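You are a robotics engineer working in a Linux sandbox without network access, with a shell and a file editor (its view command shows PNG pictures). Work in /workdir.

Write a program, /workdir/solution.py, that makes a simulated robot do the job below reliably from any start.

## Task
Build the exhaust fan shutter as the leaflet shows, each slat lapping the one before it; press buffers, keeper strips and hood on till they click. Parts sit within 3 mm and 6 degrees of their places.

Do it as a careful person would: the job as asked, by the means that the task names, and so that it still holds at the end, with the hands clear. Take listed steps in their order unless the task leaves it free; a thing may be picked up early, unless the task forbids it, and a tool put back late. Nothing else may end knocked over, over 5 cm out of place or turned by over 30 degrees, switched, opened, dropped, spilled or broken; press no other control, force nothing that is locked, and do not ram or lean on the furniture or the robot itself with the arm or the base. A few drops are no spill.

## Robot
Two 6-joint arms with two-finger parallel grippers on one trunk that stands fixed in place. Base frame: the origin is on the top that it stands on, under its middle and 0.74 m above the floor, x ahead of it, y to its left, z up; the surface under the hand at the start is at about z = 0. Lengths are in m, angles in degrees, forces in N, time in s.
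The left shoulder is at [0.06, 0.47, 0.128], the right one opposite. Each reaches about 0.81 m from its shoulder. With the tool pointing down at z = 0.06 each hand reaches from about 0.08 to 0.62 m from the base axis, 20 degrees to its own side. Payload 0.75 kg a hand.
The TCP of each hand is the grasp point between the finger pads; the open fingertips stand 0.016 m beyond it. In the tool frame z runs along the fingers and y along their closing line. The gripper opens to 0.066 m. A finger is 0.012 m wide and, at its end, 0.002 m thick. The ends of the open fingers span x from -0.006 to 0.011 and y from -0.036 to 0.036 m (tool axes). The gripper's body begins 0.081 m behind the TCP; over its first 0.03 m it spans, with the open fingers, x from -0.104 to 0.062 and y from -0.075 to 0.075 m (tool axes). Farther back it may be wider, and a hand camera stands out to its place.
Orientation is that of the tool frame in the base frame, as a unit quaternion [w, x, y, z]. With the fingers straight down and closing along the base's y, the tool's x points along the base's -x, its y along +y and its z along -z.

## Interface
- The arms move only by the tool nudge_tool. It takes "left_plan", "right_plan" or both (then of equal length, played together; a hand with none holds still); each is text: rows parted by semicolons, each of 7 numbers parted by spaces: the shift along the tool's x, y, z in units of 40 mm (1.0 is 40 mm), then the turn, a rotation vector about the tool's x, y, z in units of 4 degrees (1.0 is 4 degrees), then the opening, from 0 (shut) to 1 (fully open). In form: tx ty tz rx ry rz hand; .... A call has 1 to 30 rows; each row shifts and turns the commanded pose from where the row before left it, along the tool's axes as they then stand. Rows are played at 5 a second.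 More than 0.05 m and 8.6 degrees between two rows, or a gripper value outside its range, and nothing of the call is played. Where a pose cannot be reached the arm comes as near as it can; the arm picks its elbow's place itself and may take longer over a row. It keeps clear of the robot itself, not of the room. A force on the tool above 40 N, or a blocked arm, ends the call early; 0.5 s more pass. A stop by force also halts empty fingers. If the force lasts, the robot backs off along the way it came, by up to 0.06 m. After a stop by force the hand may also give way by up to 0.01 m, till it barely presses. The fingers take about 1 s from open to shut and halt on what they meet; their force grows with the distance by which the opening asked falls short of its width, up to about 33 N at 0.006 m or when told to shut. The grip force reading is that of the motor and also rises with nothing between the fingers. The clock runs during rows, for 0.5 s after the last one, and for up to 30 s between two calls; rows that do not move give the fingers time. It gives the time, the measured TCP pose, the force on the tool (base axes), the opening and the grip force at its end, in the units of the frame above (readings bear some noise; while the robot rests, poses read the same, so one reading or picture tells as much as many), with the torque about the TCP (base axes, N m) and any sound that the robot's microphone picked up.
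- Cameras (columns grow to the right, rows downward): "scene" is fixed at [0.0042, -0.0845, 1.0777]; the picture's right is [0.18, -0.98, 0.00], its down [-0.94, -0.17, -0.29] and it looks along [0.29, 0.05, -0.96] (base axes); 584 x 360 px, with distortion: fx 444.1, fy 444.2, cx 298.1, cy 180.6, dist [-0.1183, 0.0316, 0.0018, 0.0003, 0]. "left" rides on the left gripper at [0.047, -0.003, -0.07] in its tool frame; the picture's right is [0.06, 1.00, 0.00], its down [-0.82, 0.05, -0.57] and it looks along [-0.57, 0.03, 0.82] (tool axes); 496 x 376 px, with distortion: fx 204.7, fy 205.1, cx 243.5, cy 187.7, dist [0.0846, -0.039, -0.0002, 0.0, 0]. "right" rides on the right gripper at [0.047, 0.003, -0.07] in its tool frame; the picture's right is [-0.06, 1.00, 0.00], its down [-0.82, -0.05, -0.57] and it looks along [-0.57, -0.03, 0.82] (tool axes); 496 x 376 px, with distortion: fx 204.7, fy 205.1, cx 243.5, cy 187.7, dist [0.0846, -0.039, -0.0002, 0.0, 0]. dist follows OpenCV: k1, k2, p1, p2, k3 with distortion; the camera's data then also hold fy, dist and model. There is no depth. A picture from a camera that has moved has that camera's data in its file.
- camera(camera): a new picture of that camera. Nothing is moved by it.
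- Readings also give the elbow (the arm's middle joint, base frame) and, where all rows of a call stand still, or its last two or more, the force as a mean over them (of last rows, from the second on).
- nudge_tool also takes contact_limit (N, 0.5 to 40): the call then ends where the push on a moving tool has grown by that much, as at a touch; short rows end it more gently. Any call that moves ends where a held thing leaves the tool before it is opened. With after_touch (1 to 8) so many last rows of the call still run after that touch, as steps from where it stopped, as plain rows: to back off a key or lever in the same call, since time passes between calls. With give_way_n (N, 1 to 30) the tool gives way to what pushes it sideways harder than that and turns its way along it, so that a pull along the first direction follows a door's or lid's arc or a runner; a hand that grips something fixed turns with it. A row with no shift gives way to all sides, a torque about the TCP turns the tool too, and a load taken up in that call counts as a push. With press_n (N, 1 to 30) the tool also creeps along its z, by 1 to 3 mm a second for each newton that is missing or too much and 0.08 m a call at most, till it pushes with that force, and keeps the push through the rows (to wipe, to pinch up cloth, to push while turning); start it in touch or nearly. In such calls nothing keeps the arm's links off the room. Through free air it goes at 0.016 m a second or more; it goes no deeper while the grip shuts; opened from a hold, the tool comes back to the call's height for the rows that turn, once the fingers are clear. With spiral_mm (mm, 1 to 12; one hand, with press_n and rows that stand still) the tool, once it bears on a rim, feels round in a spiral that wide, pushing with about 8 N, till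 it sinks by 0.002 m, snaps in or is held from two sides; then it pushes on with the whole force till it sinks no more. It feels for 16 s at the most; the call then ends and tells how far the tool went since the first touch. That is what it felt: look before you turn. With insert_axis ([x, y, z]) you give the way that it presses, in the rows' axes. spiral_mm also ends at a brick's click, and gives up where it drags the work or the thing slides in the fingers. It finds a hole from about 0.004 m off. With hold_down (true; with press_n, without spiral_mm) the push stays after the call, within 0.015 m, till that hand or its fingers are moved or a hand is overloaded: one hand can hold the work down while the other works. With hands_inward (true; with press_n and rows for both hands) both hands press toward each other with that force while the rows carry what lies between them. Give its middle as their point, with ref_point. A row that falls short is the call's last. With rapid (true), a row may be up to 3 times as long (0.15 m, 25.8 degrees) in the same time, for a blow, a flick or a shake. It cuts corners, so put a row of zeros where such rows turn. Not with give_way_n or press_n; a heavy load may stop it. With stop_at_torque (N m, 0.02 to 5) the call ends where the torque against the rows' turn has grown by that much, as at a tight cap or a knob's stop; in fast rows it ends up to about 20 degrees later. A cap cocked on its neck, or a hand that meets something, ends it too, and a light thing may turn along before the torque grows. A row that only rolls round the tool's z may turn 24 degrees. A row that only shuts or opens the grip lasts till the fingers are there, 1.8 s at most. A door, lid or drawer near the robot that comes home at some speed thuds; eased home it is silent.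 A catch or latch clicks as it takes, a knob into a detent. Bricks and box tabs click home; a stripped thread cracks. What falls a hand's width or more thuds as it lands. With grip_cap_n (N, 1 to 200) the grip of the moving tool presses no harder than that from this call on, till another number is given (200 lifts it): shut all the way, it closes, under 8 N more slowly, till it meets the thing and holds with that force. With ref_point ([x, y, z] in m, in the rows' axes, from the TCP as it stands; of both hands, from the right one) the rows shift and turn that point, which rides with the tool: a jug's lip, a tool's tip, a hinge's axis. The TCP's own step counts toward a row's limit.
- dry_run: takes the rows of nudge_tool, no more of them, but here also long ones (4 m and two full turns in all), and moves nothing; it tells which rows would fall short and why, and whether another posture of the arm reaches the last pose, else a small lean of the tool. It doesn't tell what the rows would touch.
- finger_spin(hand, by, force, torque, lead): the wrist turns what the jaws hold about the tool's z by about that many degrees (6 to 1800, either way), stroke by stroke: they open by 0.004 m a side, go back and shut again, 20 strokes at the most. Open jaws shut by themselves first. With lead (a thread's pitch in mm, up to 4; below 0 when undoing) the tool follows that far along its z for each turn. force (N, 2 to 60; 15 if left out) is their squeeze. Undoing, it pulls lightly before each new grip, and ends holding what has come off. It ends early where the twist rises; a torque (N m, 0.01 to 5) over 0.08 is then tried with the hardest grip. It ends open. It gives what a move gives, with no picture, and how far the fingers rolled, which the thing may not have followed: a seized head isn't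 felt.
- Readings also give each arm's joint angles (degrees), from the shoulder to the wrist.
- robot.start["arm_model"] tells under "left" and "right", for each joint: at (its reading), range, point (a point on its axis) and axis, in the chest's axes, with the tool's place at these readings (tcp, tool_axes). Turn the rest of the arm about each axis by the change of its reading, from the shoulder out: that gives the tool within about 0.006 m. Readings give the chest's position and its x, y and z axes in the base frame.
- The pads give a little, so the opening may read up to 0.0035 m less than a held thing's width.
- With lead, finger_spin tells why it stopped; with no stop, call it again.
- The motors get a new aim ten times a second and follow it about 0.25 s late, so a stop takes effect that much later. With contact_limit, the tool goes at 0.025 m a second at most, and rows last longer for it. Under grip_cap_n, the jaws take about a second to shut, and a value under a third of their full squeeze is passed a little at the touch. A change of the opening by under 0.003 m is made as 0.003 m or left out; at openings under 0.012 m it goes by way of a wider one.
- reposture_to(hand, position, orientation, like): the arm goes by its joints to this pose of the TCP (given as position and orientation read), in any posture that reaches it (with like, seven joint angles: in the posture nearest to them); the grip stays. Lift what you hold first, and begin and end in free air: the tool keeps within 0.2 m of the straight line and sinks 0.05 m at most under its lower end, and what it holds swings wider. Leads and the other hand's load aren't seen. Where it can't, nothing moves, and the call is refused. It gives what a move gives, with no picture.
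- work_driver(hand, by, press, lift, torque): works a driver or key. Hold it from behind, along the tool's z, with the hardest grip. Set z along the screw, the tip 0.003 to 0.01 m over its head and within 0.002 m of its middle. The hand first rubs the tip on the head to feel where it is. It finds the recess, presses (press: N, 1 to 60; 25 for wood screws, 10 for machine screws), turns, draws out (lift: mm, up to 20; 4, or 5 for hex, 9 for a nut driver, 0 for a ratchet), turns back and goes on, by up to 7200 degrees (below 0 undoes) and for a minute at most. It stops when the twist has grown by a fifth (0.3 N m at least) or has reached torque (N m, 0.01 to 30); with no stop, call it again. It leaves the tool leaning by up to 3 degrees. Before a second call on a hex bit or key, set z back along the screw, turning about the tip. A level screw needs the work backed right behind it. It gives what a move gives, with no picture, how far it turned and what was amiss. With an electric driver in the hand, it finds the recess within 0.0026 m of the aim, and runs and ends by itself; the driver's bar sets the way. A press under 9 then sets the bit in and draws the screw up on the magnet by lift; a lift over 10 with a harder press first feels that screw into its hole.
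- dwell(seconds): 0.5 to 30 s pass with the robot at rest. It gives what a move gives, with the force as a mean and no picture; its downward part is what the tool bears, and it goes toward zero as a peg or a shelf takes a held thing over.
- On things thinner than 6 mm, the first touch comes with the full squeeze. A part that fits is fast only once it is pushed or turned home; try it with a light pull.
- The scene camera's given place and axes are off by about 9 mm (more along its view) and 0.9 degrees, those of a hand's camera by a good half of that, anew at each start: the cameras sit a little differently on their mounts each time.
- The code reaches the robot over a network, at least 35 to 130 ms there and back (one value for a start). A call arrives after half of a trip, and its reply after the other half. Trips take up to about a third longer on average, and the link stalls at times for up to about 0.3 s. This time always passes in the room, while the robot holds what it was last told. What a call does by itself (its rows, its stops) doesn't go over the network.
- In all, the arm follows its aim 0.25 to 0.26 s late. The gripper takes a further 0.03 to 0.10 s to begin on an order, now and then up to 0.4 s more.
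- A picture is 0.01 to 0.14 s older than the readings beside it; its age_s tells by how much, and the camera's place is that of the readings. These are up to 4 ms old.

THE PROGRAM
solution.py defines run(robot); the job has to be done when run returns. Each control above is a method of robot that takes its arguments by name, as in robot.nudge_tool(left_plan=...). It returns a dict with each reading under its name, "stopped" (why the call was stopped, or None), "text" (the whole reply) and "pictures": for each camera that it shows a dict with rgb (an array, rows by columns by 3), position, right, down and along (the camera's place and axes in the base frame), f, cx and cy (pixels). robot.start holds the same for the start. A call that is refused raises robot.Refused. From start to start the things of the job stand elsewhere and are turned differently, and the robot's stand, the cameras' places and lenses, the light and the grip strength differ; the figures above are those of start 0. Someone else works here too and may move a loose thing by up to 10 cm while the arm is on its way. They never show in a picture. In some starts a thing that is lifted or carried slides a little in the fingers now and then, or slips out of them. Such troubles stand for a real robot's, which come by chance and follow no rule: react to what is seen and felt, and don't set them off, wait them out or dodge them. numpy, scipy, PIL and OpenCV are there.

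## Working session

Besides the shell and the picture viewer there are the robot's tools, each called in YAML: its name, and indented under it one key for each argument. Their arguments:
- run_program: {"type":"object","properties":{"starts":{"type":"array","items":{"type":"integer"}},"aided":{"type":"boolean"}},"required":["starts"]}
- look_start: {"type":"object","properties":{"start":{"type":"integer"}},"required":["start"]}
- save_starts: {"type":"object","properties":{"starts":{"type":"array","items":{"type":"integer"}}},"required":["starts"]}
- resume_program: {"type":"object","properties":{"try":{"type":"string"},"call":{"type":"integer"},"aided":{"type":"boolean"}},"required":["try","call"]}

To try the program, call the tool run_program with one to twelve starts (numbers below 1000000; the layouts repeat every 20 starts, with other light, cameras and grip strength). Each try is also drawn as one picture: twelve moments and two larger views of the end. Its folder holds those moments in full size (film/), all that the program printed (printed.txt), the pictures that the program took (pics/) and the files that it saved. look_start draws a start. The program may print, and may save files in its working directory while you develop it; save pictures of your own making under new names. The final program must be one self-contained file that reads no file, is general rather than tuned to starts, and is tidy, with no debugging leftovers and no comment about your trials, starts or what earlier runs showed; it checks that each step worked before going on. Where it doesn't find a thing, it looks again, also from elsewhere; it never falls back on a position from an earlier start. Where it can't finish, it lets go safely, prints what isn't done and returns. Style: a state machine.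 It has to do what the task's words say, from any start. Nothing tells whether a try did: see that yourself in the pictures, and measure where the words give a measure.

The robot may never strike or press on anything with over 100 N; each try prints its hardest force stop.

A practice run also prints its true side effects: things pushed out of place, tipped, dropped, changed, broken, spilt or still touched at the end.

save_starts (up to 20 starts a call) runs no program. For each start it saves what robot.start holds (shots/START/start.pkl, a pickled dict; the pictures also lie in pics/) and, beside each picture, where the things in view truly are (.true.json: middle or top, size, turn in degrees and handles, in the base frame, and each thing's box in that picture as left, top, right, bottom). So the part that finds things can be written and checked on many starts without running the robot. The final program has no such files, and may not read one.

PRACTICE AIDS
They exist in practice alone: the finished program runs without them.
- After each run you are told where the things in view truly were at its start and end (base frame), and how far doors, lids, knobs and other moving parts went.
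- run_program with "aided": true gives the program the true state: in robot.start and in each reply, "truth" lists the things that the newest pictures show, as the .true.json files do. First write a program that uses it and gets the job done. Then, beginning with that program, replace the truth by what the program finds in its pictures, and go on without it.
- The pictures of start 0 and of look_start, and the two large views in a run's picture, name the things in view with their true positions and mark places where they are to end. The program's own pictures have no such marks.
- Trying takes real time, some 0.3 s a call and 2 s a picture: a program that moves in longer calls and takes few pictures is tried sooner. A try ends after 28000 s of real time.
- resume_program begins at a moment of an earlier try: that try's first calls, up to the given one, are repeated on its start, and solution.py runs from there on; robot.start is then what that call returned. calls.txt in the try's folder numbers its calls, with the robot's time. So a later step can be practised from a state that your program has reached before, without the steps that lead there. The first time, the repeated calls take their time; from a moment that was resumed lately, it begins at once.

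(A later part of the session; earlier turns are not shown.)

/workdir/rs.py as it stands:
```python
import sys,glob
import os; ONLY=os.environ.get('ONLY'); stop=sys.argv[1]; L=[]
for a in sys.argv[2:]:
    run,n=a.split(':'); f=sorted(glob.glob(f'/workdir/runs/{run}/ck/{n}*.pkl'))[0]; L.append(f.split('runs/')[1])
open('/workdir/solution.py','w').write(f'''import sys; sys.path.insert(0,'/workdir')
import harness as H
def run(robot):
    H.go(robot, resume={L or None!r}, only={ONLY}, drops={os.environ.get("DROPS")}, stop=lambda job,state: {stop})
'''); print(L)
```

View /workdir/runs/045_start621/film.png

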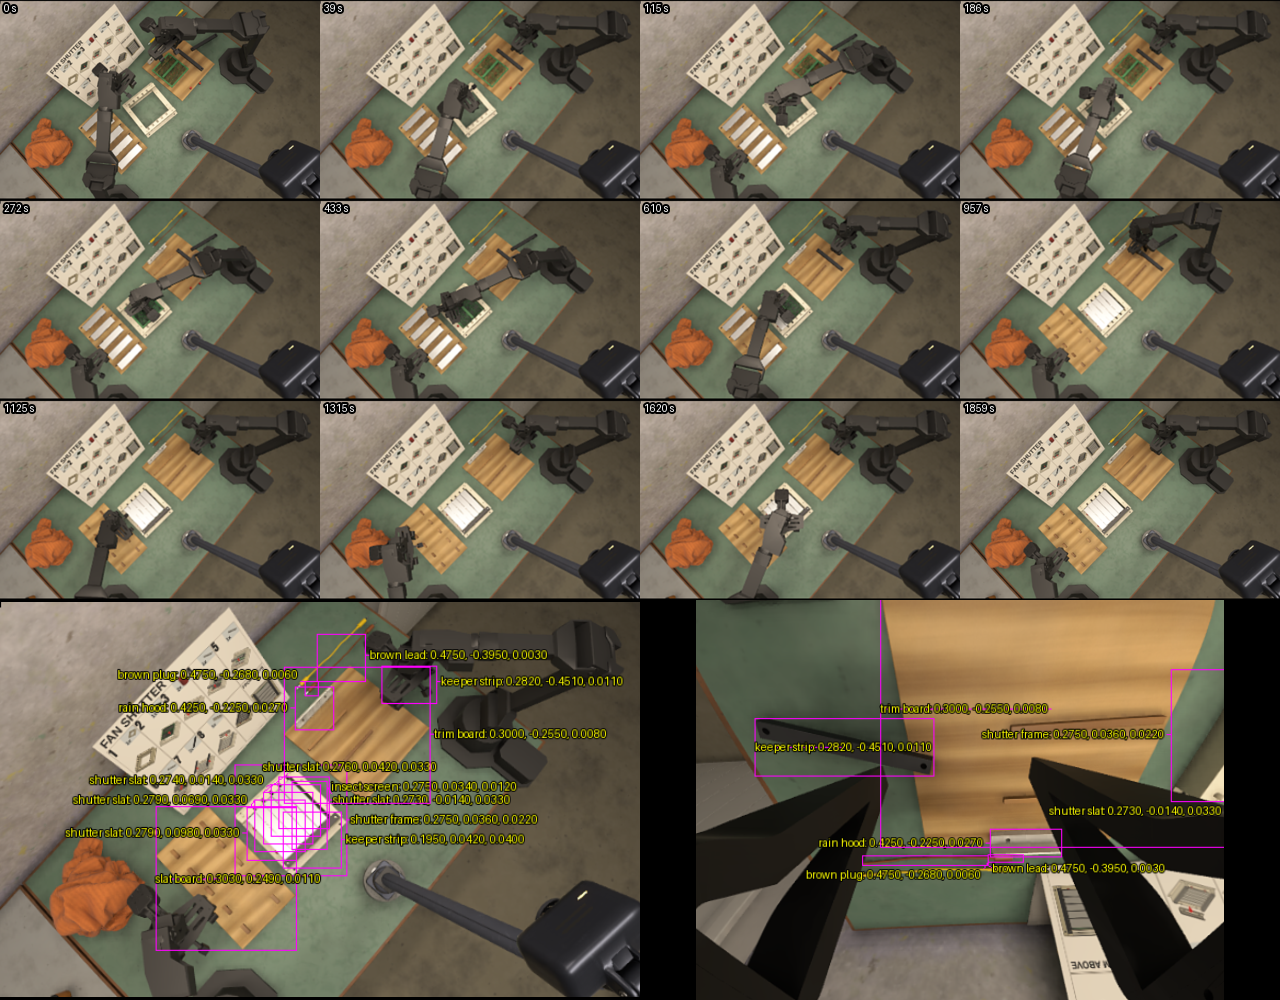

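```bash
cd /workdir && python - <<'EOF'
import cv2,glob,numpy as np,json
ims=[]
fs=sorted(glob.glob(f'/workdir/runs/045_start621/pics/*_right.png'))
fs=[f for f in fs if 610<int(f.split('/')[-1][:3])<745][:25]
for f in fs:
    im=cv2.imread(f); cv2.putText(im,f.split('/')[-1][:5],(5,30),0,1,(0,255,255),2); ims.append(cv2.resize(im,None,fx=0.7,fy=0.7))
cv2.imwrite('/workdir/v/m.png',np.vstack([np.hstack(ims[i:i+5]) for i in range(0,25,5)]))
EOF
cat src/view.py
```

```text
from src.shape import *

MAT_COLOUR = np.array([105.0, 120.0, 98.0])


def ramp(x, zero, one):
    return np.clip((x - zero) / (one - zero), 0, 1)


def colour_gain(rgb):
    """The factors that bring a camera's colours to those in which the tints below are given."""
    pixels = cv2.blur(rgb, (3, 3))[::3, ::3].reshape(-1, 3) + 1.0
    red, blue = np.log(pixels[:, 0] / pixels[:, 1]), np.log(pixels[:, 2] / pixels[:, 1])
    mat = (red < -0.05) & (red > -0.28) & (blue < -0.05) & (blue > -0.35) & (pixels[:, 1] > 60)
    return MAT_COLOUR / np.median(pixels[mat], 0) if mat.sum() > 300 else np.ones(3)


def leverage(jac):
    """Weights, 1 on average, that let a few short edges count as much as many long ones."""
    weight = np.ones(len(jac))
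    for _ in range(2):
        share = ((jac @ np.linalg.inv((jac.T * weight) @ jac / len(jac) + 0.5 * np.eye(6))) * jac).sum(1) + 1e-6
        weight = np.clip(weight * share / (weight * share).mean(), 0.2, 8)
    return weight / weight.mean()


def worth(fit):
    """How well a fit explains its picture: about 0.9 where it is the right one."""
    return 0 if fit is None else (2 * fit.match + fit.weakest + fit.colour - 0.01 * fit.strain ** 2) / 4


class View:
    """One picture of a hand's camera. Points and poses here are in the camera's own axes."""

    def __init__(self, picture, gain):
        self.rgb = picture["rgb"]
        self.focal = np.array([picture["f"], picture["fy"]])
        self.centre = np.array([picture["cx"], picture["cy"]]) - 0.5
        self.dist = np.array(picture["dist"], float)
        self.image = cv2.GaussianBlur((self.rgb * gain).astype(np.float32), (0, 0), 0.6)
        self.free = np.zeros(self.rgb.shape[:2], np.uint8)
        self.free[3:-3, 3:-3] = 1
        self.maps, self.known, self.stance, self.changes = {}, {}, None, None

    @property
    def camera(self):
        """The camera's pose in the base frame, as well as it is known by now."""
        return self.stance.body.camera(self.stance.q)

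    def project(self, points):
        x, y = (points[..., k] / np.maximum(points[..., 2], 1e-4) for k in (0, 1))
        r2 = np.minimum(x * x + y * y, 2.8)
        k1, k2, p1, p2, k3 = self.dist
        gain = 1 + r2 * (k1 + r2 * (k2 + r2 * k3)) + 2 * p1 * np.clip(y, -2, 2) + 2 * p2 * np.clip(x, -2, 2)
        pixels = np.stack([x * gain + p2 * r2, y * gain + p1 * r2], -1) * self.focal + self.centre
        return np.where(points[..., 2:] > 0.005, np.clip(pixels, -5000, 5000), -5000)

    def rays(self, pixels):
        K = np.array([[self.focal[0], 0, self.centre[0]], [0, self.focal[1], self.centre[1]], [0, 0, 1]])
        flat = cv2.undistortPointsIter(np.array(pixels, float).reshape(-1, 1, 2), K, self.dist, None, None, (3, 30, 1e-9))
        return np.c_[flat[:, 0], np.ones(len(flat))]

    def hide(self, outline):
        points = np.linspace(outline, np.roll(outline, -1, 0), 4, endpoint=False, axis=1).reshape(-1, 3)
        points[:, 2] = np.maximum(points[:, 2], 6 * MM)
        cv2.fillPoly(self.free, [np.round(self.project(points)).astype(np.int32)], 0)

    def fill(self, image, points, value):
        if len(points) and points[:, 2].min() > 0.01:
            cv2.fillConvexPoly(image, cv2.convexHull(np.round(self.project(points)).astype(np.int32)), value)

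    @staticmethod
    def read(image, pixels, method=cv2.INTER_LINEAR):
        if pixels.size == 0:
            return np.zeros(pixels.shape[:-1] + image.shape[2:])
        grid = pixels.astype(np.float32).reshape(len(pixels), -1, 2)
        return cv2.remap(image, grid, None, method).reshape(pixels.shape[:-1] + image.shape[2:])

    def shows(self, pixels):
        return self.read(self.free, pixels, cv2.INTER_NEAREST) > 0

    def tint(self, name):
        """How well each pixel fits a tint, from 0 to 1."""
        if name not in self.maps:
            r, g, b = np.moveaxis(self.image, 2, 0)
            red, blue = np.log((r + 8) / (g + 8)), np.log((b + 8) / (g + 8))
            if name == "pale":
                found = ramp(red, -0.07, -0.02) * ramp(red, 0.19, 0.13) * ramp(g, 50, 75) * ramp(blue, -0.42, -0.32)
            elif name == "dark":
                found = ramp(red, 0.2, 0.13) * ramp(g, 170, 130) * ramp(blue, -0.22, -0.15)
                found = ramp(red, -0.10, -0.05) * np.maximum(found, ramp(g, 45, 32) * ramp(red, 0.7, 0.55))
            elif name == "black":
                found = ramp(g, 75, 50)
            elif name == "green":
                found = ramp(red, -0.24, -0.36)
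            elif name == "mat":
                found = ramp(red, -0.03, -0.07) * ramp(red, -0.32, -0.26) * ramp(g, 30, 45)
            elif name == "cloth":
                found = ramp(red, 0.42, 0.5)
            elif name == "red":
                found = ramp(red, 0.5, 0.8) * ramp(red + blue, 0.1, 0.35)
            else:
                found = ramp(red, 0.12, 0.18) * ramp(red, 0.62, 0.52) * ramp(blue, -0.25, -0.33)
            self.maps[name] = (found if self.changes is None or name == "black" else found * self.changes).astype(np.float32)
        return self.maps[name]

    def sought(self, name, blur=0.0):
        """A tint, less what known things account for. Pale things on pale ones show only by what has changed."""
        if (name, blur) not in self.maps:
            found = self.tint(name)
            if name in self.known and (name != "pale" or self.changes is None):
                found = found * (1 - cv2.dilate(self.known[name], np.ones((5, 5))))
            self.maps[name, blur] = cv2.GaussianBlur(found, (0, 0), blur) if blur else found
        return self.maps[name, blur]

    def discount(self, shape, T):
        """Notes which pixels a known shape at T accounts for."""
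        self.maps = {}
        for solid, tint in enumerate(shape.tints[:-1]):
            points = apply(T, np.linspace(shape.heads[shape.owner == solid], shape.tails[shape.owner == solid], 5).reshape(-1, 3))
            self.fill(self.known.setdefault(tint, np.zeros_like(self.free)), points[points[:, 2] > 0.01], 1)

    def keep_changes(self, earlier, motion, level):
        """Blanks the tints wherever an earlier view from about the same place shows the same.

        `motion` takes what lies at the height `level` back to where it lay then."""
        height, width = self.free.shape
        camera = self.camera
        rays = self.rays(np.stack(np.meshgrid(np.arange(width), np.arange(height)), -1)) @ camera[:3, :3].T
        points = camera[:3, 3] + rays * (level - camera[2, 3]) / np.minimum(rays[:, 2:], -1e-3)
        pixels = earlier.project(apply(inv(earlier.camera) @ motion, points)).reshape(height, width, 2)
        steps = [np.abs(np.log((self.image + 20) / (self.read(earlier.image, pixels + shift) + 20))).max(2)
                 for shift in itertools.product((-0.8, 0, 0.8), repeat=2)]
        changes = np.where(earlier.shows(pixels), ramp(np.min(steps, 0), 0.03, 0.09), 1).astype(np.float32)
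        self.changes, self.maps = cv2.medianBlur(changes, 3), {}

    def edges(self, shape, T, blockers, spacing):
        """The edge points of a shape at T that no blocker hides, in its own axes. A blocker with no place rides on the shape."""
        points, across, rim = shape.edges(inv(T)[:3, 3], spacing / self.focal[0])
        seen = self.shows(self.project(apply(T, points)))
        for other, place in blockers:
            place = T if place is None else place
            eye = inv(place)[:3, 3]
            seen &= other.cast(eye, apply(inv(place) @ T, points) - eye, -0.7 * MM)[0] > 1
        return points[seen], across[seen] / self.focal[0], rim[seen]

    def search(self, shape, T, spread, blockers, rng):
        """A few shifts of T, drawn within the covariance `spread`, at which the rims part the tint from the rest."""
        points, across, rim = self.edges(shape, T, blockers, shape.spacing)
        if rim.sum() < 8:
            return []
        root = np.linalg.cholesky(spread + 1e-12 * np.eye(6))
        jac = self.jacobian(T, points[rim], across[rim])[0] @ root
        picks = np.searchsorted(np.cumsum(leverage(jac)), (np.arange(90) + 0.5) / 90 * len(jac))
        points, across, jac = points[rim][picks] @ T[:3, :3].T, across[rim][picks] @ T[:3, :3].T, jac[picks]
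        draws = rng.normal(size=(1500, 6)) * rng.uniform(0.3, 1.5, (1500, 1))
        for blur in (4.0, 3.0, 2.0, 1.2, 1.2):
            shifts = draws @ root.T
            turned = Rotation.from_rotvec(shifts[:, 3:]).as_matrix().transpose(0, 2, 1)
            inner, outer = (self.project((points + s * (blur + 0.5) * across) @ turned + (T[:3, 3] + shifts[:, None, :3]))
                            for s in (-1, 1))
            image = self.sought(shape.tint, blur * 0.7)
            contrast = (self.read(image, inner) - self.read(image, outer)) * (self.shows(inner) & self.shows(outer))
            best = np.argsort(0.006 * (draws ** 2).sum(1) - contrast.mean(1))
            kept = []
            for draw in draws[best[:150]]:
                if all(np.abs(jac @ (draw - other)).mean() > 0.7 * blur for other in kept) and len(kept) < 10:
                    kept.append(draw)
            local = np.linalg.cholesky(np.linalg.inv(jac.T @ jac / len(jac) / (0.6 * blur) ** 2 + 6 * np.eye(6)))
            draws = np.vstack([kept] + [k + rng.normal(size=(n, 6)) @ local.T * rng.uniform(0.3, 1, (n, 1))
                                        for k, n in zip(kept, (200, 120, 80) + (40,) * 7)])
        return [root @ draw for draw in kept[:3]]

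    def jacobian(self, T, points, across):
        """How each edge moves across itself (px) as T is nudged; also its pixels and its normals there."""
        at = apply(T, points)
        pixels = self.project(at)
        along = unit(self.project(at + 1e-4 * unit(np.cross(at, across @ T[:3, :3].T))) - pixels)
        normals = along[:, ::-1] * (1, -1)
        normals *= np.sign(((self.project(at + across @ T[:3, :3].T) - pixels) * normals).sum(1))[:, None]
        slope = np.stack([((self.project(at + 1e-5 * axis) - pixels) * normals).sum(1) / 1e-5 for axis in (X, Y, Z)], 1)
        return np.c_[slope, np.cross(at - T[:3, 3], slope)], pixels, normals

    def steps(self, pixels, normals, rim, tint, reach):
        """Where along each normal the colour makes a step, and how likely each step is the edge sought."""
        offsets = np.arange(-reach - 1, reach + 1.01, 0.5)
        line = pixels[:, None] + normals[:, None] * offsets[:, None]
        colours = sum(self.read(self.image, line + k * normals[:, None, ::-1] * (1, -1), cv2.INTER_CUBIC) for k in (-1, 0, 1)) / 3
        slope = np.linalg.norm(colours[:, 2:] - colours[:, :-2], axis=2)
        before, here, after = slope[:, :-2], slope[:, 1:-1], slope[:, 2:]
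        peak = (here > before) & (here >= after) & self.shows(line[:, 2:-2])
        where = offsets[2:-2] + peak * 0.25 * (before - after) / np.minimum(before - 2 * here + after, -1e-6)
        weight = peak * ramp(here / (colours[:, 2:-2].mean(2) + 40), 0.025, 0.11)
        inside = self.read(self.tint(tint), line[:, 2:-2] - 1.8 * normals[:, None])
        return where, weight * np.where(rim[:, None], 0.15 + 0.85 * inside, 1)

    def refine(self, shape, T0, spread, blockers, shift):
        """Pulls the shape's edges, from T0 nudged by `shift`, onto the picture's."""
        T, prior = nudged(T0, shift), np.linalg.inv(spread + 1e-12 * np.eye(6))
        scale = np.repeat([3 * MM, np.radians(3)], 3)
        for widths in ((2.5, 2.0, 1.5, 1.2), (1.2, 1.0, 0.8, 0.8)):
            points, across, rim = self.edges(shape, T, blockers, shape.spacing)
            if len(points) < 8:
                return None
            jac, pixels, normals = self.jacobian(T, points, across)
            where, weight = self.steps(pixels, normals, rim, shape.tint, 2 * widths[0] + 1)
            worth = leverage(jac * scale) * np.where(rim, 1, 0.6)
            step, pull = np.zeros(6), prior @ gap(T0, T)
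            for width in widths:
                like = weight * np.exp(-0.5 * ((where - (jac @ step)[:, None]) / width) ** 2)
                total = like.sum(1)
                found, trust = (like * where).sum(1) / (total + 1e-9), total / (total + 0.15)
                weighted = jac.T * trust * worth / max(1, len(jac) / 50) / (0.6 * width) ** 2
                step = np.linalg.solve(weighted @ jac + prior, weighted @ found + pull)
            alone = step + np.linalg.solve(weighted @ jac + 0.02 * prior, weighted @ (found - jac @ step))
            T, measured = nudged(T, step), nudged(T, alone)
        miss, worth = gap(T, T0), worth / worth.sum()
        close = np.minimum(1.15 * trust, 1) * np.exp(-0.5 * ((found - jac @ step) / 1.2) ** 2)
        inside = self.read(self.tint(shape.tint), pixels + normals * (jac @ step - 1.5)[:, None])
        slack = 0.3 * np.diag(scale ** -2)
        weakest = eigh((jac.T * worth * close) @ jac + slack, (jac.T * worth) @ jac + slack, eigvals_only=True)[0]
        return SimpleNamespace(T=T, measured=measured, information=weighted @ jac, count=len(jac), match=worth @ close,
                               weakest=weakest, colour=(worth * rim) @ inside / (worth @ rim + 1e-9),
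                               strain=np.sqrt(miss @ prior @ miss))

    def fit(self, shape, T, spread, blockers=(), enough=0.0):
        """The pose near T, within the covariance `spread`, at which the shape best explains the picture; or None.

        While the best fit is not worth `enough`, it starts again from a little way to each side."""
        shifts = [np.zeros(6)]
        if np.sqrt(np.trace(spread[:3, :3]) + 0.08 ** 2 * np.trace(spread[3:, 3:])) / T[2, 3] * self.focal[0] > 2:
            shifts += self.search(shape, T, spread, blockers, np.random.default_rng(0))
        best = max((self.refine(shape, T, spread, blockers, shift) for shift in shifts), key=worth)
        for reach in (2 * MM, 4 * MM):
            if best and worth(best) < enough:
                shifts = [gap(best.T, T) + side * reach * spread[k] / spread[k, k] for k in (0, 1) for side in (-1, 1)]
                best = max([best] + [self.refine(shape, T, spread, blockers, shift) for shift in shifts], key=worth)
        return best
```

View /workdir/v/m.png

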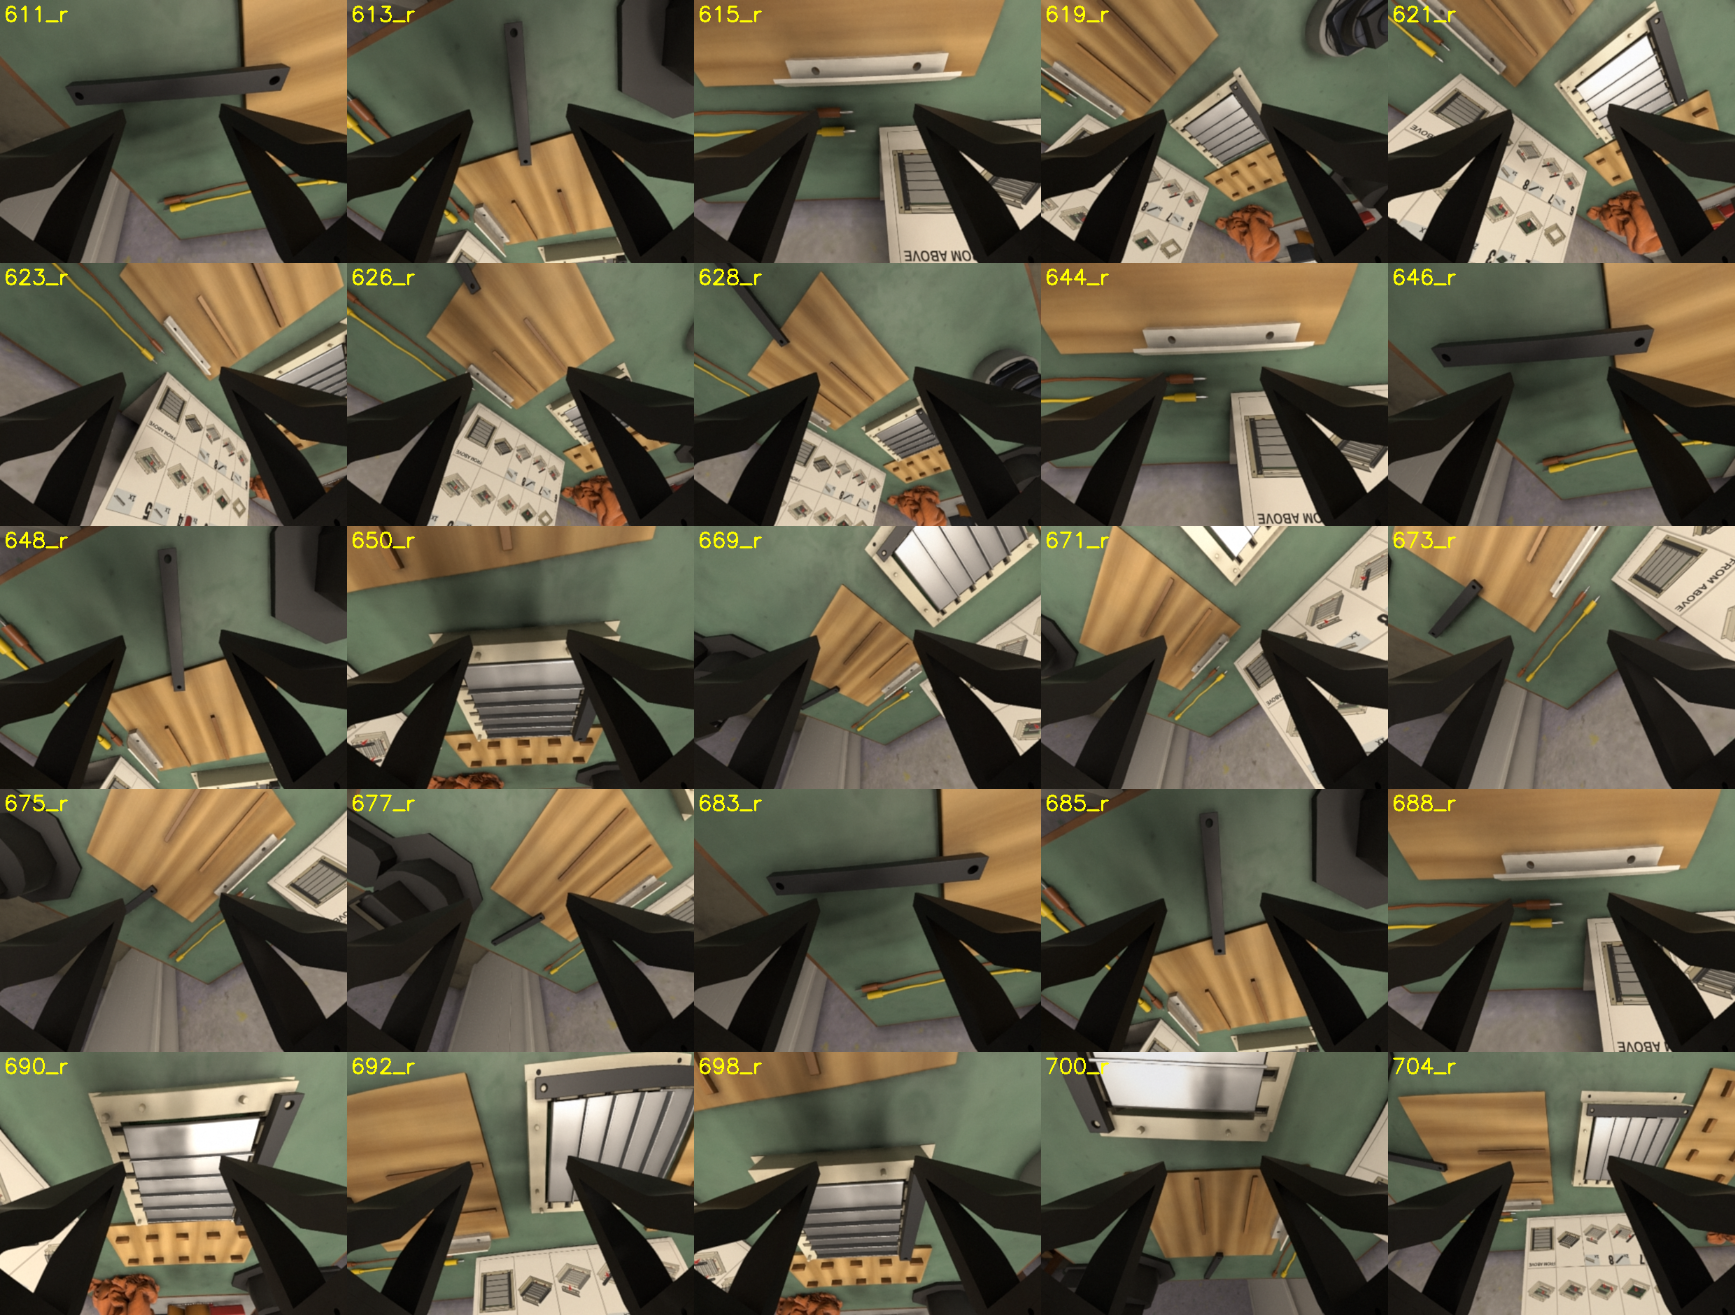

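```bash
cd /workdir && python rs.py False
```

```text
[]
```

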